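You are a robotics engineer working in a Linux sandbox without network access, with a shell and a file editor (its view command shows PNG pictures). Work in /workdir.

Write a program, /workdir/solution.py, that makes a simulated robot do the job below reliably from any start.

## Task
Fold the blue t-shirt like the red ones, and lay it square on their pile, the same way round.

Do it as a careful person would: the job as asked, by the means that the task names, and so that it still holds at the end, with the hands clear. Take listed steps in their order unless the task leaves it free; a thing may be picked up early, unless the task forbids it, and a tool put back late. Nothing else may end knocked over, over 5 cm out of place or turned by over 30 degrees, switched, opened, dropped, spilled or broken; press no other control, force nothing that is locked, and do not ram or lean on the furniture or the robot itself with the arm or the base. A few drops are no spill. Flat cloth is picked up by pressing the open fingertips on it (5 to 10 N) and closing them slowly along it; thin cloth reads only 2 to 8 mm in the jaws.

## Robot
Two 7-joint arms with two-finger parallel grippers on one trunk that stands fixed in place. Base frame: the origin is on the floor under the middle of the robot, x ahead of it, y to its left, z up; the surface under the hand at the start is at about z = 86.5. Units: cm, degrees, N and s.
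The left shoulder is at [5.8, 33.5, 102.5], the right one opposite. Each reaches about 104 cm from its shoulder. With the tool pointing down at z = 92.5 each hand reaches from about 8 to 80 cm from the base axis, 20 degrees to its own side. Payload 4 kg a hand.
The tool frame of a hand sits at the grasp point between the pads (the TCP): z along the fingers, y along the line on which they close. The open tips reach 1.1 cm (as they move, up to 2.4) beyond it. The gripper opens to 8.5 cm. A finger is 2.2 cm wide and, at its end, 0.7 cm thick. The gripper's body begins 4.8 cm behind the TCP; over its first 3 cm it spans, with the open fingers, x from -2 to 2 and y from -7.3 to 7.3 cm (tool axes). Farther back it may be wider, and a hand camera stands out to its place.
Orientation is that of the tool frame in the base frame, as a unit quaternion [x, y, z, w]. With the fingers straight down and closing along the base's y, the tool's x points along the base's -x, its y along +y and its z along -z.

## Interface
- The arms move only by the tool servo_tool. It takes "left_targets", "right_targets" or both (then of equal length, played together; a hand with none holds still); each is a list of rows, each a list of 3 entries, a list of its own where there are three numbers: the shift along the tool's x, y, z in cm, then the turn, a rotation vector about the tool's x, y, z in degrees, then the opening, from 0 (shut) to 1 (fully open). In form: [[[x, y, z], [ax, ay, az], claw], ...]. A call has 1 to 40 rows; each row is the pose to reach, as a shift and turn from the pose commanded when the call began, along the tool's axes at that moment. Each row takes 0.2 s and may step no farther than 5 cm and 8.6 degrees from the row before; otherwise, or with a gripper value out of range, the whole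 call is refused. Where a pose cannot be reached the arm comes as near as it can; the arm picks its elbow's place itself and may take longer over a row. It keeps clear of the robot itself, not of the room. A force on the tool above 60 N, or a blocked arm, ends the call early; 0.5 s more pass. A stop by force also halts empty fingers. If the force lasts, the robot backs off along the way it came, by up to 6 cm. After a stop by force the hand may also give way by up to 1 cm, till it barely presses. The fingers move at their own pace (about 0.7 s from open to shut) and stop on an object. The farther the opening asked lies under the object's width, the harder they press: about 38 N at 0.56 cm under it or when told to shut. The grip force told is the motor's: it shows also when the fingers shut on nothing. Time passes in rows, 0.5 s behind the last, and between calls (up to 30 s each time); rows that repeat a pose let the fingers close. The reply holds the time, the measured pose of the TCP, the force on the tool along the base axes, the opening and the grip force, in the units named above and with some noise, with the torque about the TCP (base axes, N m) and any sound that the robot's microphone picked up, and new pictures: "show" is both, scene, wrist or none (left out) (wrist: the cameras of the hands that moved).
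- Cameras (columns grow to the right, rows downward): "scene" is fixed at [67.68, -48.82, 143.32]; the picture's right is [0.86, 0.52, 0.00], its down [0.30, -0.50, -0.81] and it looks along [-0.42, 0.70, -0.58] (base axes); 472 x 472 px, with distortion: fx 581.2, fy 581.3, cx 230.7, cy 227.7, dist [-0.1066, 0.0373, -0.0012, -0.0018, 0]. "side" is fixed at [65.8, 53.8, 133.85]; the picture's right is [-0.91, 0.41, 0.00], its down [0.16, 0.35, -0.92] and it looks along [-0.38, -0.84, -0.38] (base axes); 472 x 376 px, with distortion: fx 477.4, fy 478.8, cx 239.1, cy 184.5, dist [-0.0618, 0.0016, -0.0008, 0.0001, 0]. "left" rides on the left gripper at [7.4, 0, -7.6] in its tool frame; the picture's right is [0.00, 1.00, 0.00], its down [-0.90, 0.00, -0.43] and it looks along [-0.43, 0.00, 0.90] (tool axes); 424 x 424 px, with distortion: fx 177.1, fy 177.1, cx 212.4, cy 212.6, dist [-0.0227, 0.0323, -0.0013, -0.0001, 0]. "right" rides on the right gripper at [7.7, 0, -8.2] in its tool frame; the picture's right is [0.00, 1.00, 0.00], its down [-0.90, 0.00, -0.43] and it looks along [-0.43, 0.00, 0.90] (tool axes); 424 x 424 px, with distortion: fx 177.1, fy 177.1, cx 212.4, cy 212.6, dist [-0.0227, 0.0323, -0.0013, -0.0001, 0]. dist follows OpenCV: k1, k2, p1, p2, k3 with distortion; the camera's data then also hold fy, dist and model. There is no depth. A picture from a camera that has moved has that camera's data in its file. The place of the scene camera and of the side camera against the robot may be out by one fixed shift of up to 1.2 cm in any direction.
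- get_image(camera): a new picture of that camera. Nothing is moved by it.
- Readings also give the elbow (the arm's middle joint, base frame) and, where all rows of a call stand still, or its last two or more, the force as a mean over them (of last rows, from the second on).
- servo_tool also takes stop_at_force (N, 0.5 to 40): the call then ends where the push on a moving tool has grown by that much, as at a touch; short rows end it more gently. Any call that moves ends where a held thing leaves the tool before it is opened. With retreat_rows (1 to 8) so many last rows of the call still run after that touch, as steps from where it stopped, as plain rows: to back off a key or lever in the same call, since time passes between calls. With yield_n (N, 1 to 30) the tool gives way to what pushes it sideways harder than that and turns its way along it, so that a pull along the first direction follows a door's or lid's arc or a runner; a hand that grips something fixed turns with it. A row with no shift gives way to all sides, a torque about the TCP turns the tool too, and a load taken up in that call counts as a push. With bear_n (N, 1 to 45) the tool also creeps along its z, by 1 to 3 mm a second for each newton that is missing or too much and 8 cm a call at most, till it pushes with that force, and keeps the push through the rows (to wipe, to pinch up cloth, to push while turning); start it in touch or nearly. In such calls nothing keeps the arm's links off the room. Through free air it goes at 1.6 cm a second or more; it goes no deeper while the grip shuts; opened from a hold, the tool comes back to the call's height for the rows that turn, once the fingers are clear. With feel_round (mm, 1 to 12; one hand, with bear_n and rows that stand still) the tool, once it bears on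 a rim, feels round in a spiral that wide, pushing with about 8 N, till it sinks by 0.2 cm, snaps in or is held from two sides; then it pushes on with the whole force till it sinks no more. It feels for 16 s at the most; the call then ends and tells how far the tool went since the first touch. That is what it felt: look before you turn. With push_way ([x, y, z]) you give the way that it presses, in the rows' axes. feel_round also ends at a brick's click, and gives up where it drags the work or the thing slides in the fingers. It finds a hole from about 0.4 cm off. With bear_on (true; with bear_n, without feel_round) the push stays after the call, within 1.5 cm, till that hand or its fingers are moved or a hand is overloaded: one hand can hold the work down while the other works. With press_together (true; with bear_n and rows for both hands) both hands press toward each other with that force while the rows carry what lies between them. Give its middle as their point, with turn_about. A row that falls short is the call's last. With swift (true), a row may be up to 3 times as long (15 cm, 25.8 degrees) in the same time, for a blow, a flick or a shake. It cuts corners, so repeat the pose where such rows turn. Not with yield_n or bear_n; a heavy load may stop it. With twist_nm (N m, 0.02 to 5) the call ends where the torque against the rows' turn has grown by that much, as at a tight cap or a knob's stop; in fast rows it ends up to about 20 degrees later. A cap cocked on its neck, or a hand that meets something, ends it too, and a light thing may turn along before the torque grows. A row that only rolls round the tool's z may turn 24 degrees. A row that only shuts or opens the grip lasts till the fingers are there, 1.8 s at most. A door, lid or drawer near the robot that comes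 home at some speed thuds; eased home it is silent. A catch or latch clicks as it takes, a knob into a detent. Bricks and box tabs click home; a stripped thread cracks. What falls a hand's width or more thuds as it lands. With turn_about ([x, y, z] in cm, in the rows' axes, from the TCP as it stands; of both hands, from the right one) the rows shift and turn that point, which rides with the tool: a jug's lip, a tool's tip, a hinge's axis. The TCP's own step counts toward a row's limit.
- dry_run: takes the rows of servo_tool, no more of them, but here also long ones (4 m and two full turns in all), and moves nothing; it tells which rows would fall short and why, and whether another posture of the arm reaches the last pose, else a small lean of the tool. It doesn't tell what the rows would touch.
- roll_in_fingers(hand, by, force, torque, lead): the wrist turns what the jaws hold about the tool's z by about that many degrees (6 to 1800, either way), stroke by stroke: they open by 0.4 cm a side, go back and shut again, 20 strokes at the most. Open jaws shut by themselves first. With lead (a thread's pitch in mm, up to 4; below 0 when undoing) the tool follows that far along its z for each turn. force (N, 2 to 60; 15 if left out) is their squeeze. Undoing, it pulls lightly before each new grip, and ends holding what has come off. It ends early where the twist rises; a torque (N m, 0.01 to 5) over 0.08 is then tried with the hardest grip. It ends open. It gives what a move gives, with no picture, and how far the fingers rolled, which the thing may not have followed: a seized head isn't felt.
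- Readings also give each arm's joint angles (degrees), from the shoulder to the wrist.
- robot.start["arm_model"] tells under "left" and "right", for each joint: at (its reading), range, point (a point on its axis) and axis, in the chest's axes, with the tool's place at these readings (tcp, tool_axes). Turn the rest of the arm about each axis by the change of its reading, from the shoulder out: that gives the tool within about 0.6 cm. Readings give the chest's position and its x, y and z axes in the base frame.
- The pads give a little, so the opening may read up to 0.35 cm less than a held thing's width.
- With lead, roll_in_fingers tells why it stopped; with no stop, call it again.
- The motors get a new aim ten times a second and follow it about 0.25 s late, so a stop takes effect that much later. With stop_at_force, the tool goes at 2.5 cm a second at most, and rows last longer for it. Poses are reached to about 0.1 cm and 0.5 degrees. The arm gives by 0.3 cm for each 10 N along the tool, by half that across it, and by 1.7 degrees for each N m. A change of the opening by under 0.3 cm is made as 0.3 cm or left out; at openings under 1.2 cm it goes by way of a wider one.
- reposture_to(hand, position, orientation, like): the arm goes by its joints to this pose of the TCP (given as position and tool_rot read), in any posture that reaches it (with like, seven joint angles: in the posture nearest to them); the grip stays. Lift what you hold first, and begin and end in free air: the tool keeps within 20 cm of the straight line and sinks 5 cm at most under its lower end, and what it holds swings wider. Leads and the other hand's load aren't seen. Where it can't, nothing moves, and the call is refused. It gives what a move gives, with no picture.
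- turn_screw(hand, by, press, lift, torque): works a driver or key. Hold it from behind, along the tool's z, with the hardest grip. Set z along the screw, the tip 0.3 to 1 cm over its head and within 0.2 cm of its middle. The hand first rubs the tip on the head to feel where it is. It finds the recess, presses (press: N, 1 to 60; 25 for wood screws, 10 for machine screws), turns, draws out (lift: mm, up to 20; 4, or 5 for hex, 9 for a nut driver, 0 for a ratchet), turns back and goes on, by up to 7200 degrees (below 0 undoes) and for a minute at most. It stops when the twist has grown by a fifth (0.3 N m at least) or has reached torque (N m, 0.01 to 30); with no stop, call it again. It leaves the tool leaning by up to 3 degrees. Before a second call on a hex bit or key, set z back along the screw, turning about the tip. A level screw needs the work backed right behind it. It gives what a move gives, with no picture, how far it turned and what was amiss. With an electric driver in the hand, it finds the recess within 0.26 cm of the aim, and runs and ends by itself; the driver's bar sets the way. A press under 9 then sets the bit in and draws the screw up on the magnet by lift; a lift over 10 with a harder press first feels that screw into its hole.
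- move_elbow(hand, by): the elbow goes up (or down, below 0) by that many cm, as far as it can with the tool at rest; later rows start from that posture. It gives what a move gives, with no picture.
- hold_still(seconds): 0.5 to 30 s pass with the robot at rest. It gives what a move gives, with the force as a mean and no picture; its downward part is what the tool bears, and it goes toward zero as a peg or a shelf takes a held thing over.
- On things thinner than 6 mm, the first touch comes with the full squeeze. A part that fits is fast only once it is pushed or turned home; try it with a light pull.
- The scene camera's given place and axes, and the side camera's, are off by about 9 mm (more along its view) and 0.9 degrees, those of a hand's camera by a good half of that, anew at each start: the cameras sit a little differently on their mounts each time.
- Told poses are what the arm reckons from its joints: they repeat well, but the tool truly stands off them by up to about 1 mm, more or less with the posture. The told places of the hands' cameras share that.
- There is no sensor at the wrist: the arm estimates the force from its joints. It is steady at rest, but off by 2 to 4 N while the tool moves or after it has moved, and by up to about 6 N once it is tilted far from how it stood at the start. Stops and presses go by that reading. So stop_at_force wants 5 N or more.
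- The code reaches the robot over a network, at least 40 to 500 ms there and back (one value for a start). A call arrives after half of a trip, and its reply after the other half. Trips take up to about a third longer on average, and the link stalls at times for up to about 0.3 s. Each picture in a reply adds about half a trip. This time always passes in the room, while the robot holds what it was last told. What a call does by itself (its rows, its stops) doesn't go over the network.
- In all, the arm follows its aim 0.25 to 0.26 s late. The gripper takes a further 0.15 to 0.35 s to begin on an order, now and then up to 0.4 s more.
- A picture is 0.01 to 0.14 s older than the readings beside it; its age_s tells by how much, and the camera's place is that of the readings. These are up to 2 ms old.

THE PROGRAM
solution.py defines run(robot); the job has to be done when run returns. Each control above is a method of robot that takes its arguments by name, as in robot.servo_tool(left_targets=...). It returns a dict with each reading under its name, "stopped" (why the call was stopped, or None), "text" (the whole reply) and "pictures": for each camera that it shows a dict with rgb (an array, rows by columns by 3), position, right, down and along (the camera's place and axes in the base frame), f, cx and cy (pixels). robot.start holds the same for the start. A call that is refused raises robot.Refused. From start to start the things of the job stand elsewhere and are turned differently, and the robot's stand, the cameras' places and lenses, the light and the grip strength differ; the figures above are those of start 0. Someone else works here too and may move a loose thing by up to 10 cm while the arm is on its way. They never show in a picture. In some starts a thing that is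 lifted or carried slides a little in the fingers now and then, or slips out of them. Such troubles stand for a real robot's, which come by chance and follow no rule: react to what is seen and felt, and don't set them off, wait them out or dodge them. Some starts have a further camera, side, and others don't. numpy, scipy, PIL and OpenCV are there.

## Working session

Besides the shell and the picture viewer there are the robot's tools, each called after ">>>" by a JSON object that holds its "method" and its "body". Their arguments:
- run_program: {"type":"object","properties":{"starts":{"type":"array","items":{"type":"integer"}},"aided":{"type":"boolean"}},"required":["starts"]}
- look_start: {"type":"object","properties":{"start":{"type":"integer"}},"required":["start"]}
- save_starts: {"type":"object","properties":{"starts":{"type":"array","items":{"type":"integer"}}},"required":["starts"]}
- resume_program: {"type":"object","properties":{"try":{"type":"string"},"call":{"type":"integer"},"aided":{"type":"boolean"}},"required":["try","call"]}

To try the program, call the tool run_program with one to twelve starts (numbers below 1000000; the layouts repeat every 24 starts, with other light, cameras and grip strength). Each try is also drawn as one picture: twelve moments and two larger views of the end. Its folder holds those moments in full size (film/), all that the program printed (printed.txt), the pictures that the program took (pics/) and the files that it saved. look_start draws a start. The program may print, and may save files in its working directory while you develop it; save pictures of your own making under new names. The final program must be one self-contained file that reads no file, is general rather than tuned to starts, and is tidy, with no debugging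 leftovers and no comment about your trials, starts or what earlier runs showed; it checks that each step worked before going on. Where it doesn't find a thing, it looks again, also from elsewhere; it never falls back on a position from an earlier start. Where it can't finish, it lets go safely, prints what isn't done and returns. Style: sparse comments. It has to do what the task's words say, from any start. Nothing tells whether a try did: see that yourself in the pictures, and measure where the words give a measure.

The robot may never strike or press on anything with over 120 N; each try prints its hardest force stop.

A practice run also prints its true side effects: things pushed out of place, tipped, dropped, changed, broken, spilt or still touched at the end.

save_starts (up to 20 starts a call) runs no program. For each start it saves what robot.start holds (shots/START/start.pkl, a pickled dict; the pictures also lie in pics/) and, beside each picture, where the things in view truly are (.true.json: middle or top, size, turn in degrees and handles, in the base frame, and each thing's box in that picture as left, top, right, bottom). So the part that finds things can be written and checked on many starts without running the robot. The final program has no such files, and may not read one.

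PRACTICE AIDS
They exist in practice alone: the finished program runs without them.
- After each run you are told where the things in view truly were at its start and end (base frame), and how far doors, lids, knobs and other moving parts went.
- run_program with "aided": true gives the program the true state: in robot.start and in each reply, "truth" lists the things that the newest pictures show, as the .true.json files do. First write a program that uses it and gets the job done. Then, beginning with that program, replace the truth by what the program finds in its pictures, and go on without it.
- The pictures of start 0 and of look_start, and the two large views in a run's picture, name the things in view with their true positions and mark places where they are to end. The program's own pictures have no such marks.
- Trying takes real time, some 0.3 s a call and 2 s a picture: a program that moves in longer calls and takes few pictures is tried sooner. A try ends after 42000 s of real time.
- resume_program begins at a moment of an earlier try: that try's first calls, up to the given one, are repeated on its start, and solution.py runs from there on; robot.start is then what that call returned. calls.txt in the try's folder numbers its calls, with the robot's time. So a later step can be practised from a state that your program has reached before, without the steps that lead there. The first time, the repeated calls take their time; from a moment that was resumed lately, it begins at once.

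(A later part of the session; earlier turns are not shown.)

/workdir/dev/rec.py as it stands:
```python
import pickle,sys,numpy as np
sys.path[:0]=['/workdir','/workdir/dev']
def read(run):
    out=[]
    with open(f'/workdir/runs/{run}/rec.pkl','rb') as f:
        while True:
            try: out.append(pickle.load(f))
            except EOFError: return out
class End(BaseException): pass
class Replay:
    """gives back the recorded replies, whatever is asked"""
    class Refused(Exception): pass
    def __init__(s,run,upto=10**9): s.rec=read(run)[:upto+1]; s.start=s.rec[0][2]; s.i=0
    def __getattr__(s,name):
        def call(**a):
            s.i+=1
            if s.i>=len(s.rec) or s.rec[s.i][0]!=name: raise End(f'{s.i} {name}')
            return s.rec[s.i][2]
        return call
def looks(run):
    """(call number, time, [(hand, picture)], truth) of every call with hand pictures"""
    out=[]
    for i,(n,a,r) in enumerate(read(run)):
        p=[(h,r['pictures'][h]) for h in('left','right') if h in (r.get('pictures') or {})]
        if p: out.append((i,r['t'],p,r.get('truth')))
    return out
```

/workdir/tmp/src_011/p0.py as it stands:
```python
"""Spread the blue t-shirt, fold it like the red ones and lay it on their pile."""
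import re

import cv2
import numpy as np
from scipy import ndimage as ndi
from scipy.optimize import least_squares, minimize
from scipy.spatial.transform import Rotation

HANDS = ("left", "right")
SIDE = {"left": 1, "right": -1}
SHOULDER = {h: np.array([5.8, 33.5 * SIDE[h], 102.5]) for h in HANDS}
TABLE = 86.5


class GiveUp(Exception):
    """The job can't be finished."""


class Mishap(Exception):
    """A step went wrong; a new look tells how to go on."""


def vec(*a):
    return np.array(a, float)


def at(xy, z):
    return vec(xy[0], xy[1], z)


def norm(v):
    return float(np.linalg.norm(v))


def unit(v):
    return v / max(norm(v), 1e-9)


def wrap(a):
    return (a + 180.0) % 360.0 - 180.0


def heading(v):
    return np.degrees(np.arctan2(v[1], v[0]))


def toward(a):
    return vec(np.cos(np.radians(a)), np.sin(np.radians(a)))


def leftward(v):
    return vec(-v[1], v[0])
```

```bash
cd /workdir && cat src/p0.py src/p2.py && cat dev/see.py && for s in 72 30 26 25; do echo == $s; cat runs/013_start$s/printed.txt | cut -c1-150; done
```

```text
"""Spread the blue t-shirt, fold it like the red ones and lay it on their pile."""
import contextlib
import re

import cv2
import numpy as np
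from scipy import ndimage as ndi
from scipy.optimize import least_squares, minimize
from scipy.spatial.transform import Rotation

HANDS = ("left", "right")
SIDE = {"left": 1, "right": -1}
SHOULDER = {h: np.array([5.8, 33.5 * SIDE[h], 102.5]) for h in HANDS}
TABLE = 86.5


class GiveUp(Exception):
    """The job can't be finished."""


class Mishap(Exception):
    """A step went wrong; a new look tells how to go on."""


def vec(*a):
    return np.array(a, float)


def at(xy, z):
    return vec(xy[0], xy[1], z)


def norm(v):
    return float(np.linalg.norm(v))


def unit(v):
    return v / max(norm(v), 1e-9)


def wrap(a):
    return (a + 180.0) % 360.0 - 180.0


def heading(v):
    return np.degrees(np.arctan2(v[1], v[0]))


def toward(a):
    return vec(np.cos(np.radians(a)), np.sin(np.radians(a)))


def leftward(v):
    return vec(-v[1], v[0])


# ---------------------------------------------------------------- the shirt's pattern

# Half of the flat shirt as (along from the hem, across from the middle), and the print on its front.
HEM, ARMPIT, CUFF, SEAM, NECK = vec(0, 16), vec(25.4, 16), vec(32.3, 24.8), vec(39.3, 14), vec(43.3, 5.2)
TORSO = [HEM, ARMPIT, SEAM, NECK, vec(42, 0)]
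SLEEVE = [ARMPIT, vec(24.4, 20), CUFF, SEAM]
PRINT = [vec(11.5, 12.3), vec(27, 12.3)]
MIDDLE = vec(22, 0)
PATCH = np.stack(np.meshgrid(np.arange(-40, 40, 0.5), np.arange(-40, 40, 0.5), indexing="ij"), -1).astype(np.float32)


def sided(p, side):
    return p * vec(1, side)


def drawn(*halves):
    image = np.zeros((640, 640), np.uint8)
    for half in halves:
        ring = np.array(half + [sided(p, -1) for p in half[::-1]])
        cv2.fillPoly(image, [np.round((ring - MIDDLE + 40.2) * 8).astype(np.int32)[:, ::-1]], 255)
    return cv2.resize(image.astype(np.float32) / 255, (160, 160), interpolation=cv2.INTER_AREA)


PATTERN = np.dstack([drawn(TORSO), drawn(TORSO, SLEEVE), drawn(PRINT)])


class Pose:
    """Where the pattern lies: its hem's middle, the way to the collar and the way to its left as seen from above."""

    def __init__(self, origin, up, left=None):
        self.origin, self.up = origin, up
        self.left = leftward(up) if left is None else left

    def world(self, p):
        return self.origin + p[0] * self.up + p[1] * self.left

    def local(self, p):
        return (p - self.origin) @ np.array([self.up, self.left]).T

    def mirrored(self, point, normal):
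        flip = np.eye(2) - 2 * np.outer(normal, normal)
        return Pose(point + flip @ (self.origin - point), flip @ self.up, flip @ self.left)

    def render(self, centre):
        start = (self.local(centre - 40) - MIDDLE + 40) * 2
        warp = vec((self.left[1], self.left[0], start[1]), (self.up[1], self.up[0], start[0]))
        return cv2.warpAffine(PATTERN, warp, (160, 160), flags=cv2.INTER_LINEAR | cv2.WARP_INVERSE_MAP)


def misfit(model, mask):
    """Cells where the torso is missing or cloth lies outside the pattern; sleeves curl, so they count less."""
    return np.maximum(mask - model[..., 1], 0) + (1 - mask) * (0.7 * model[..., 0] + 0.3 * model[..., 1])


def polish(cost, guesses, steps):
    tries = [minimize(cost, g, method="Nelder-Mead",
                      options={"initial_simplex": np.vstack([g, g + np.diag(steps)]), "xatol": 0.1, "fatol": 0.3})
             for g in guesses]
    return min(tries, key=lambda t: t.fun).x


class Flat:
    """The shirt taken as lying open, at least at its hem. Errors are areas in cm2."""

    def __init__(self, cloth):
        centre, spot = cloth.centre, PATCH + cloth.centre
        mask, printed = sample(cloth.mask, spot), sample(cloth.print, spot)
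        self.face_up = area(cloth.print) > 120

        def pose(x):
            return Pose(centre + x[:2] - MIDDLE[0] * toward(x[2]), toward(x[2]))

        def errors(x):
            p = pose(x)
            model = p.render(centre)
            wrong = misfit(model, mask) + 0.5 * np.abs(printed - self.face_up * model[..., 2])
            low = spot @ p.up < p.origin @ p.up + 21
            return wrong[low].sum() / 4, wrong[~low].sum() / 4

        def cost(x):
            low, high = errors(x)
            return low + 0.4 * high

        guesses = sorted((np.r_[shift * toward(a), a] for a in range(0, 360, 10) for shift in (0, 4)), key=cost)
        best = polish(cost, guesses[:6], [2, 2, 6])
        self.pose = pose(best)
        self.hem_error, self.top_error = errors(best)
        self.hem_open = self.hem_error < 100 and self.top_error < 380


class Doubled:
    """The shirt taken as folded once along a long side of its outline."""

    def __init__(self, cloth):
        centre = cloth.centre
        mask = sample(cloth.mask, PATCH + centre)

        def poses(x):
            pose = Pose(centre + x[:2] - MIDDLE[0] * toward(x[2]), toward(x[2]))
            return pose, pose.mirrored(centre + x[4] * toward(x[3]), toward(x[3]))

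        def model(x):
            kept = np.clip((x[4] - PATCH @ toward(x[3]).astype(np.float32)) * 2 + 0.5, 0, 1)[..., None]
            return np.maximum(*[p.render(centre) for p in poses(x)]) * kept

        def cost(x):
            return misfit(model(x), mask).sum() / 4

        guesses = []
        for a, offset in self.long_sides(cloth.edge - centre):
            normal, along = toward(a), leftward(toward(a))
            for turn in range(0, 360, 10):
                for depth in (0, 4, 8):
                    x = np.r_[(offset - depth) * normal, turn, a, offset]
                    shape = model(x)[..., 1]
                    x[:2] -= along * (shape * (PATCH @ along)).sum() / shape.sum()
                    guesses.append(x)
        best = polish(cost, sorted(guesses, key=cost)[:6], [2, 2, 6, 4, 1.5])
        self.error = cost(best)
        self.cuffs = []
        for side in (1, -1):
            pose = min(poses(best), key=lambda p: p.world(sided(CUFF, side)) @ toward(best[3]))
            tip = pose.world(sided(CUFF, side))
            self.cuffs.append((tip, unit(tip - pose.world(sided(vec(30, 12), side)))))

    @staticmethod
    def long_sides(edge):
        hull = cv2.approxPolyDP(cv2.convexHull(edge.astype(np.float32)), 2.5, True)[:, 0]
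        sides = sorted(zip(hull, np.roll(hull, 1, 0)), key=lambda s: -norm(s[0] - s[1]))[:2]
        for a, b in sides:
            normal = unit(leftward(b - a))
            normal *= np.sign(a @ normal)
            for turn in (-6, 0, 6):
                yield heading(normal) + turn, a @ normal - 2.0
"""python3 dev/see.py out.png run[:first[:last]] ...  top views of every look; env C columns, S scale, H half size"""
import os,sys;sys.path[:0]=['/workdir','/workdir/dev']
from solution import *
import rec
def rgb_of(views):
    return np.dstack([merged([type('V',(),dict(seen=v.seen,slant=v.slant,c=v.rgb[...,k])) for v in views],'c') for k in (2,1,0)])
def eyes(run):
    f=f'/workdir/runs/{run}/fix.npy';E=Eyes()
    if os.path.exists(f): E.fix=np.load(f)
    else:
        for l in rec.looks(run)[:4]: E.learn(dict(l[2]))
        np.save(f,E.fix)
    return E
def blue(truth):
    b=[t for t in truth or [] if 'blue' in t['name']]
    return np.array(b[0]['own_corners']+[b[0]['neck']]) if b else None
def crop(views,c,hx,hy,S,K=None,text='',marks=()):
    im=(255*(np.clip(rgb_of(views),0,255)/255)**0.75).astype(np.uint8)
    im=np.pad(im,((200,200),(200,200),(0,0)));i,j=((c-[10,-100])/CELL).round().astype(int)+200;a,b=int(hx/CELL),int(hy/CELL)
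    im=cv2.resize(im[i-a:i+a,j-b:j+b][::-1,::-1].copy(),None,fx=S,fy=S,interpolation=cv2.INTER_CUBIC)
    px=lambda p:(int((c[1]+hy-p[1])/CELL*S),int((c[0]+hx-p[0])/CELL*S))
    if K is not None:
        for k,col in zip(K,((0,0,255),(0,255,255),(0,255,0),(255,0,255),(255,255,255))): cv2.circle(im,px(k),2,col,-1)
    for p in marks: cv2.drawMarker(im,px(p),(0,128,255),cv2.MARKER_CROSS,7)
    cv2.putText(im,text,(2,11),0,0.4,(0,0,0),1)
    return im
def sheet(ims,C):
    while len(ims)%C: ims.append(ims[0]*0)
    return [np.hstack(ims[i:i+C]) for i in range(0,len(ims),C)]
if __name__=='__main__':
    C=int(os.environ.get('C',7));S=float(os.environ.get('S',1));H=float(os.environ.get('H',28));rows=[]
    for arg in sys.argv[2:]:
        run,*r=arg.split(':');t0=float(r[0]) if r else 40;t1=float(r[1]) if len(r)>1 else 1e9
        E=eyes(run);R=rec.read(run);ims=[]
        for i,t,p,truth in rec.looks(run):
            if not t0<=t<=t1 or (len(p)==1 and not os.environ.get('ONE')): continue
            c=np.mean([q['position'][:2] for _,q in p],0)+[9 if len(p)==2 else 0,0];K=blue(truth)
            marks=[]
            for n,a,rr in R[i+1:]:
                if rr.get('pictures'): break
                for h in HANDS:
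                    tg=a.get(h+'_targets')
                    if tg and len(tg)==12 and tg[0][2]>0 and tg[-1][2]==0: marks.append(np.array(rr[h+'_position'])+TIP*Rotation.from_quat(rr[h+'_tool_rot']).as_matrix()[:,2])
            if K is not None and H<28: c=(K[:,:2].max(0)+K[:,:2].min(0))/2
            ims.append(crop(E.views(p,float(os.environ.get('Z',87.2))),c,H,H*1.1,S,K,f'{run[9:]} #{i} t{t:.0f}',marks))
        rows+=sheet(ims,C) if not os.environ.get('FLOW') else ims
    cv2.imwrite(sys.argv[1],np.vstack(sheet(rows,C) if os.environ.get('FLOW') else rows))
== 72
{'hem_close': 90.0, 'hem_line': 0.7}
  31.1 s  mat 34.9 to 80.8, left 23.0; pile [ 60.4 -58.6] size [21.2 18. ] top 90.1 at 2.9
  36.2 s  area 258, hem error 423, top error 692, face down, collar at 0 degrees
  36.2 s  hanging it from a corner
  57.3 s  area 531, hem error 268, top error 610, face down, collar at 37 degrees
  57.3 s  laying it out by its ends
  79.2 s  area 1238, hem error 56, top error 199, face up, collar at -4 degrees
  79.2 s  laying it out by its hem
 100.3 s  area 1193, hem error 33, top error 216, face down, collar at -179 degrees
 100.3 s  laying it out by its shoulders
 122.8 s  area 1403, hem error 45, top error 71, face up, collar at -0 degrees
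 122.8 s  laying it out by its hem
 143.9 s  area 1146, hem error 43, top error 237, face down, collar at 180 degrees
 143.9 s  laying it out by its shoulders
 167.8 s  area 1059, hem error 95, top error 326, face up, collar at 3 degrees
 167.8 s  laying it out by its hem
 190.1 s  area 1033, hem error 65, top error 314, face down, collar at 179 degrees
 190.1 s  laying it out by its hem
 216.1 s  area 1184, hem error 49, top error 219, face down, collar at -178 degrees
 216.1 s  laying it out by its shoulders
Not done: the blue t-shirt is not folded on the pile; the blue t-shirt would not lie open.
== 30
{'hem_close': 45.0, 'hem_line': 0.7}
  30.2 s  mat 25.1 to 70.8, left 22.7; pile [ 40.2 -58.2] size [21.5 18. ] top 90.1 at 2.2
  35.2 s  area 265, hem error 437, top error 692, face down, collar at -0 degrees
  35.2 s  hanging it from a corner
  60.4 s  area 451, hem error 310, top error 646, face down, collar at 153 degrees
  60.4 s  laying it out by its ends
  84.4 s  area 989, hem error 108, top error 325, face down, collar at 71 degrees
  84.4 s  laying it out by its sleeves
 110.1 s  area 934, hem error 167, top error 436, face up, collar at 5 degrees
 110.1 s  laying it out by its sleeves
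 134.2 s  area 1042, hem error 80, top error 406, face up, collar at -0 degrees
 134.2 s  laying it out by its sleeves
 160.1 s  area 1084, hem error 59, top error 360, face up, collar at 2 degrees
 160.1 s  laying it out by its hem
 184.6 s  area 1262, hem error 45, top error 123, face down, collar at -173 degrees
 184.6 s  laying it out by its shoulders
 210.3 s  area 1101, hem error 105, top error 281, face up, collar at 4 degrees
 210.3 s  laying it out by its sleeves
Not done: the blue t-shirt is not folded on the pile; the blue t-shirt would not lie open.
== 26
{'hem_close': 45.0, 'hem_line': 1.4}
  30.0 s  mat 39.9 to 85.7, left 27.7; pile [ 54.2 -53.8] size [21.3 18.1] top 89.9 at 0.0
  34.6 s  area 250, hem error 456, top error 685, face down, collar at 37 degrees
  34.6 s  hanging it from a corner
  56.0 s  area 493, hem error 302, top error 604, face down, collar at 36 degrees
  56.0 s  laying it out by its ends
  76.5 s  area 1055, hem error 130, top error 325, face down, collar at 67 degrees
  76.5 s  laying it out by its sleeves
 100.7 s  area 1008, hem error 96, top error 421, face up, collar at 8 degrees
 100.7 s  laying it out by its sleeves
 127.0 s  area 1008, hem error 91, top error 422, face up, collar at 2 degrees
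 127.0 s  laying it out by its sleeves
 151.2 s  area 1061, hem error 57, top error 395, face up, collar at 1 degrees
 151.2 s  laying it out by its sleeves
 176.2 s  area 1069, hem error 43, top error 403, face up, collar at 0 degrees
 176.2 s  laying it out by its sleeves
 199.6 s  area 1065, hem error 50, top error 393, face up, collar at 2 degrees
 199.6 s  laying it out by its sleeves
 222.9 s  area 1068, hem error 57, top error 386, face up, collar at 2 degrees
 222.9 s  laying it out by its sleeves
Not done: the blue t-shirt is not folded on the pile; the blue t-shirt would not lie open.
== 25
{'hem_close': 90.0, 'hem_line': 0.7}
  33.2 s  mat 25.0 to 70.9, left 72.8; pile [39.4 -9. ] size [21.5 18.1] top 89.8 at 0.0
  37.3 s  area 292, hem error 415, top error 689, face down, collar at 45 degrees
  37.3 s  hanging it from a corner
  63.8 s  area 548, hem error 269, top error 576, face down, collar at 139 degrees
  63.8 s  laying it out by its ends
  85.2 s  area 1048, hem error 131, top error 313, face down, collar at 69 degrees
  85.2 s  laying it out by its sleeves
 111.5 s  area 1027, hem error 96, top error 421, face up, collar at 7 degrees
 111.5 s  laying it out by its sleeves
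 134.8 s  area 1038, hem error 87, top error 393, face up, collar at 5 degrees
 134.8 s  laying it out by its sleeves
 159.7 s  area 1074, hem error 38, top error 402, face up, collar at 2 degrees
 159.7 s  laying it out by its sleeves
 185.3 s  area 1071, hem error 36, top error 401, face up, collar at 0 degrees
 185.3 s  laying it out by its sleeves
 211.0 s  area 1074, hem error 43, top error 387, face up, collar at -2 degrees
 211.0 s  laying it out by its sleeves
Not done: the blue t-shirt is not folded on the pile; the blue t-shirt would not lie open.
```

```bash
cd /workdir && C=5 S=1.5 FLOW=1 python3 dev/see.py tmp/a.png 013_start72:33 && C=5 S=1.5 FLOW=1 python3 dev/see.py tmp/b.png 013_start30:50 013_start26:50:130
```

```text
(no output)
```

View /workdir/tmp/a.png

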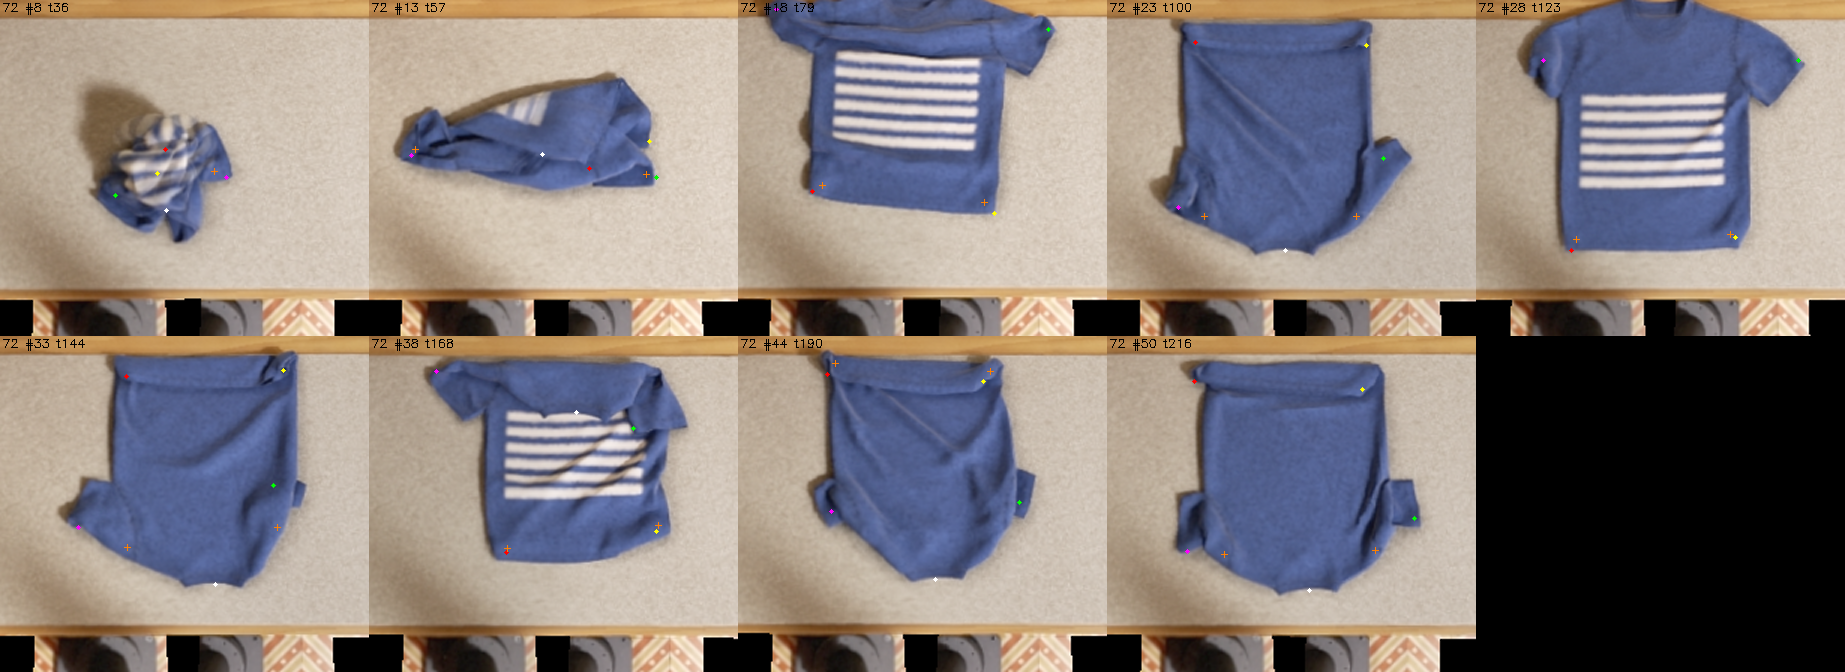

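View /workdir/tmp/b.png

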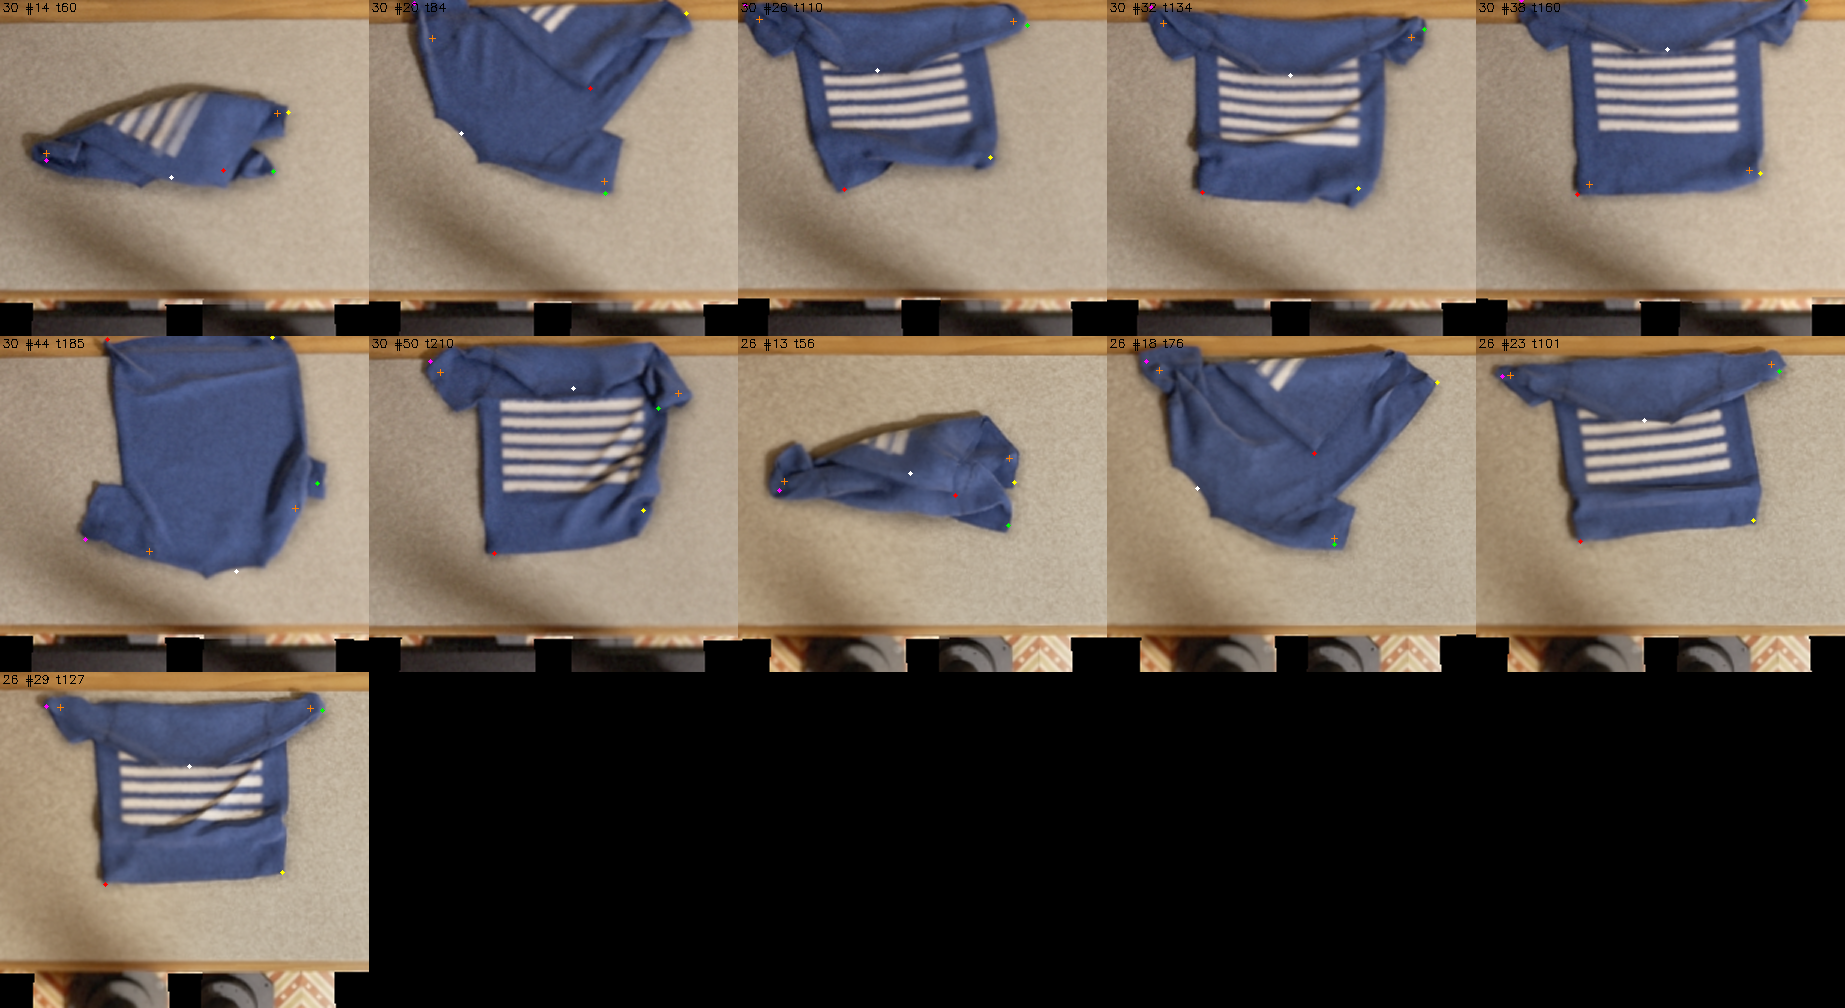

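```bash
cd /workdir && ls runs | tr '\n' ' ' && C=7 S=1.1 python3 dev/see.py tmp/a.png 011_start27:50:100 011_start24:50:100 011_start22:50:190 011_start10:50:190 && sed -n '/def stretch_out/,/def fold_over/p' tmp/src_011/p4.py && sed -n '/def spread/,/# ---- folding/p' tmp/src_011/p4.py
```

```text
003_start1 004_start1 005_start23 005_start3 005_start8 005_start9 006_start9 007_start9 008_start0 008_start13 008_start18 008_start2 008_start23 008_start3 008_start6 008_start7 008_start8 008_start9 009_start2 010_start10 010_start22 010_start24 010_start47 011_start10 011_start22 011_start24 011_start27 012_start0 012_start12 012_start18 012_start19 012_start20 012_start21 012_start23 012_start48 012_start6 012_start7 012_start8 012_start9 013_start25 013_start26 013_start30 013_start72     def stretch_out(self, grips, span, drop, end, way):
        """Hangs the shirt taut between two (point, outward) grips and lays it down moving the given way along x."""
        rig = self.rig
        grips = dict(zip(HANDS, sorted(grips, key=lambda g: -g[0][1])))
        skew = wrap(heading(grips["left"][0] - grips["right"][0]) - 90)
        if abs(skew) > 55:
            raise Mishap("the two corners lie one behind the other")
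        rig.pinch({h: (self.surface(p), heading(out)) for h, (p, out) in grips.items()})
        start = end - way * (drop + 5)
        line = ((np.clip(start, self.near + 8, self.far - 12), drop + 4), (start, drop + 4),
                (start + 9 * way, drop - 3), (end - 4 * way, 4), (end, 0.8))
        paths = {h: [rig.tip(h) + 10 * UP] + [vec(x, self.middle[1] + SIDE[h] * span / 2, TABLE + z) for x, z in line]
                 for h in HANDS}
        rig.carry(paths, turn=-skew)
        rig.release({h: vec(2.5 * way, 2.5 * SIDE[h]) for h in HANDS})

    def fold_over(self, starts, ends, layers, lift):
    def spread(self):
        """Works the shirt until it lies open and face down, its collar toward the robot; returns its pose."""
        dragged, retries, shunned = False, 0, []
        while self.rig.state["t"] < TIME_LIMIT:
            cloth = self.look()
            flat = Flat(cloth)
            pose, corner = flat.pose, None
            hem_open = flat.hem_error < 100 and flat.top_error < 360
            facing = pose.up[0] if flat.face_up else -pose.up[0]
            self.note(f"area {area(cloth.mask):.0f}, hem error {flat.hem_error:.0f}, top error {flat.top_error:.0f}, "
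                      f"face {'up' if flat.face_up else 'down'}, collar at {heading(pose.up):.0f} degrees")
            after_drag, dragged = dragged, False
            try:
                if hem_open and facing > 0.6:
                    smooth = flat.hem_error < 40 + 10 * retries and flat.top_error < 75 + 30 * retries
                    if not flat.face_up and smooth and facing > 0.96 and self.near + 36 < pose.origin[0] < self.far + 1:
                        return pose, cloth
                    retries += not flat.face_up
                    self.note("laying it out by the hem")
                    self.stretch_out([self.hem_grip(cloth, pose, s) for s in (1, -1)], 27.5, 40, self.near + 41, 1)
                    continue
                if hem_open:
                    side = -np.sign(pose.left[1])
                    corner = cloth.corner(pose.world(sided(CUFF, side)), side * pose.left, 8)
                elif after_drag and np.ptp(cloth.edge[:, 1]) > 38:
                    self.note("stretching it between its ends")
                    lead = cloth.farthest(LEFT)
                    along = unit(lead - cloth.edge[np.linalg.norm(cloth.edge - lead, axis=1).argmax()])
                    tail = cloth.farthest(-along)
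                    a, b = lead + 2.0 * cloth.inward(lead), tail + 1.4 * cloth.inward(tail, 3.0)
                    self.stretch_out([(a, along), (b, tail - b)], min(norm(a - b) + 2, 47.5), 24, max(self.near + 6, 33), -1)
                    continue
                elif area(cloth.mask) > 880 and (doubled := Doubled(cloth)).error < 115:
                    self.note("laying it out by the sleeves")
                    tips = [cloth.corner(tip, out, 6) for tip, out in doubled.cuffs]
                    grips = [(tip + 2.0 * cloth.inward(tip), -cloth.inward(tip)) for tip in tips]
                    self.stretch_out(grips, 41.5, 32, self.near + 35.5, 1)
                    continue
            except Mishap as why:
                self.note(str(why))
                self.let_go()
                if "behind" not in str(why):
                    dragged = after_drag
                    continue
            self.note("hanging it from a corner")
            corner = cloth.free_corner(shunned) if corner is None else corner
            inward = unit(cloth.inward(corner) + unit(cloth.centre - corner))
            try:
                self.drag_out(corner + 3.0 * inward, inward)
                dragged, retries, shunned = True, 0, []
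            except Mishap as why:
                self.note(str(why))
                self.let_go()
                shunned.append(corner)
        raise GiveUp("the blue t-shirt would not lie open")

    @staticmethod
    def hem_grip(cloth, pose, side):
        out = unit(side * pose.left - pose.up)
        return cloth.corner(pose.world(sided(HEM, side)), out) - 2.0 * out, out

    # ---- folding
```

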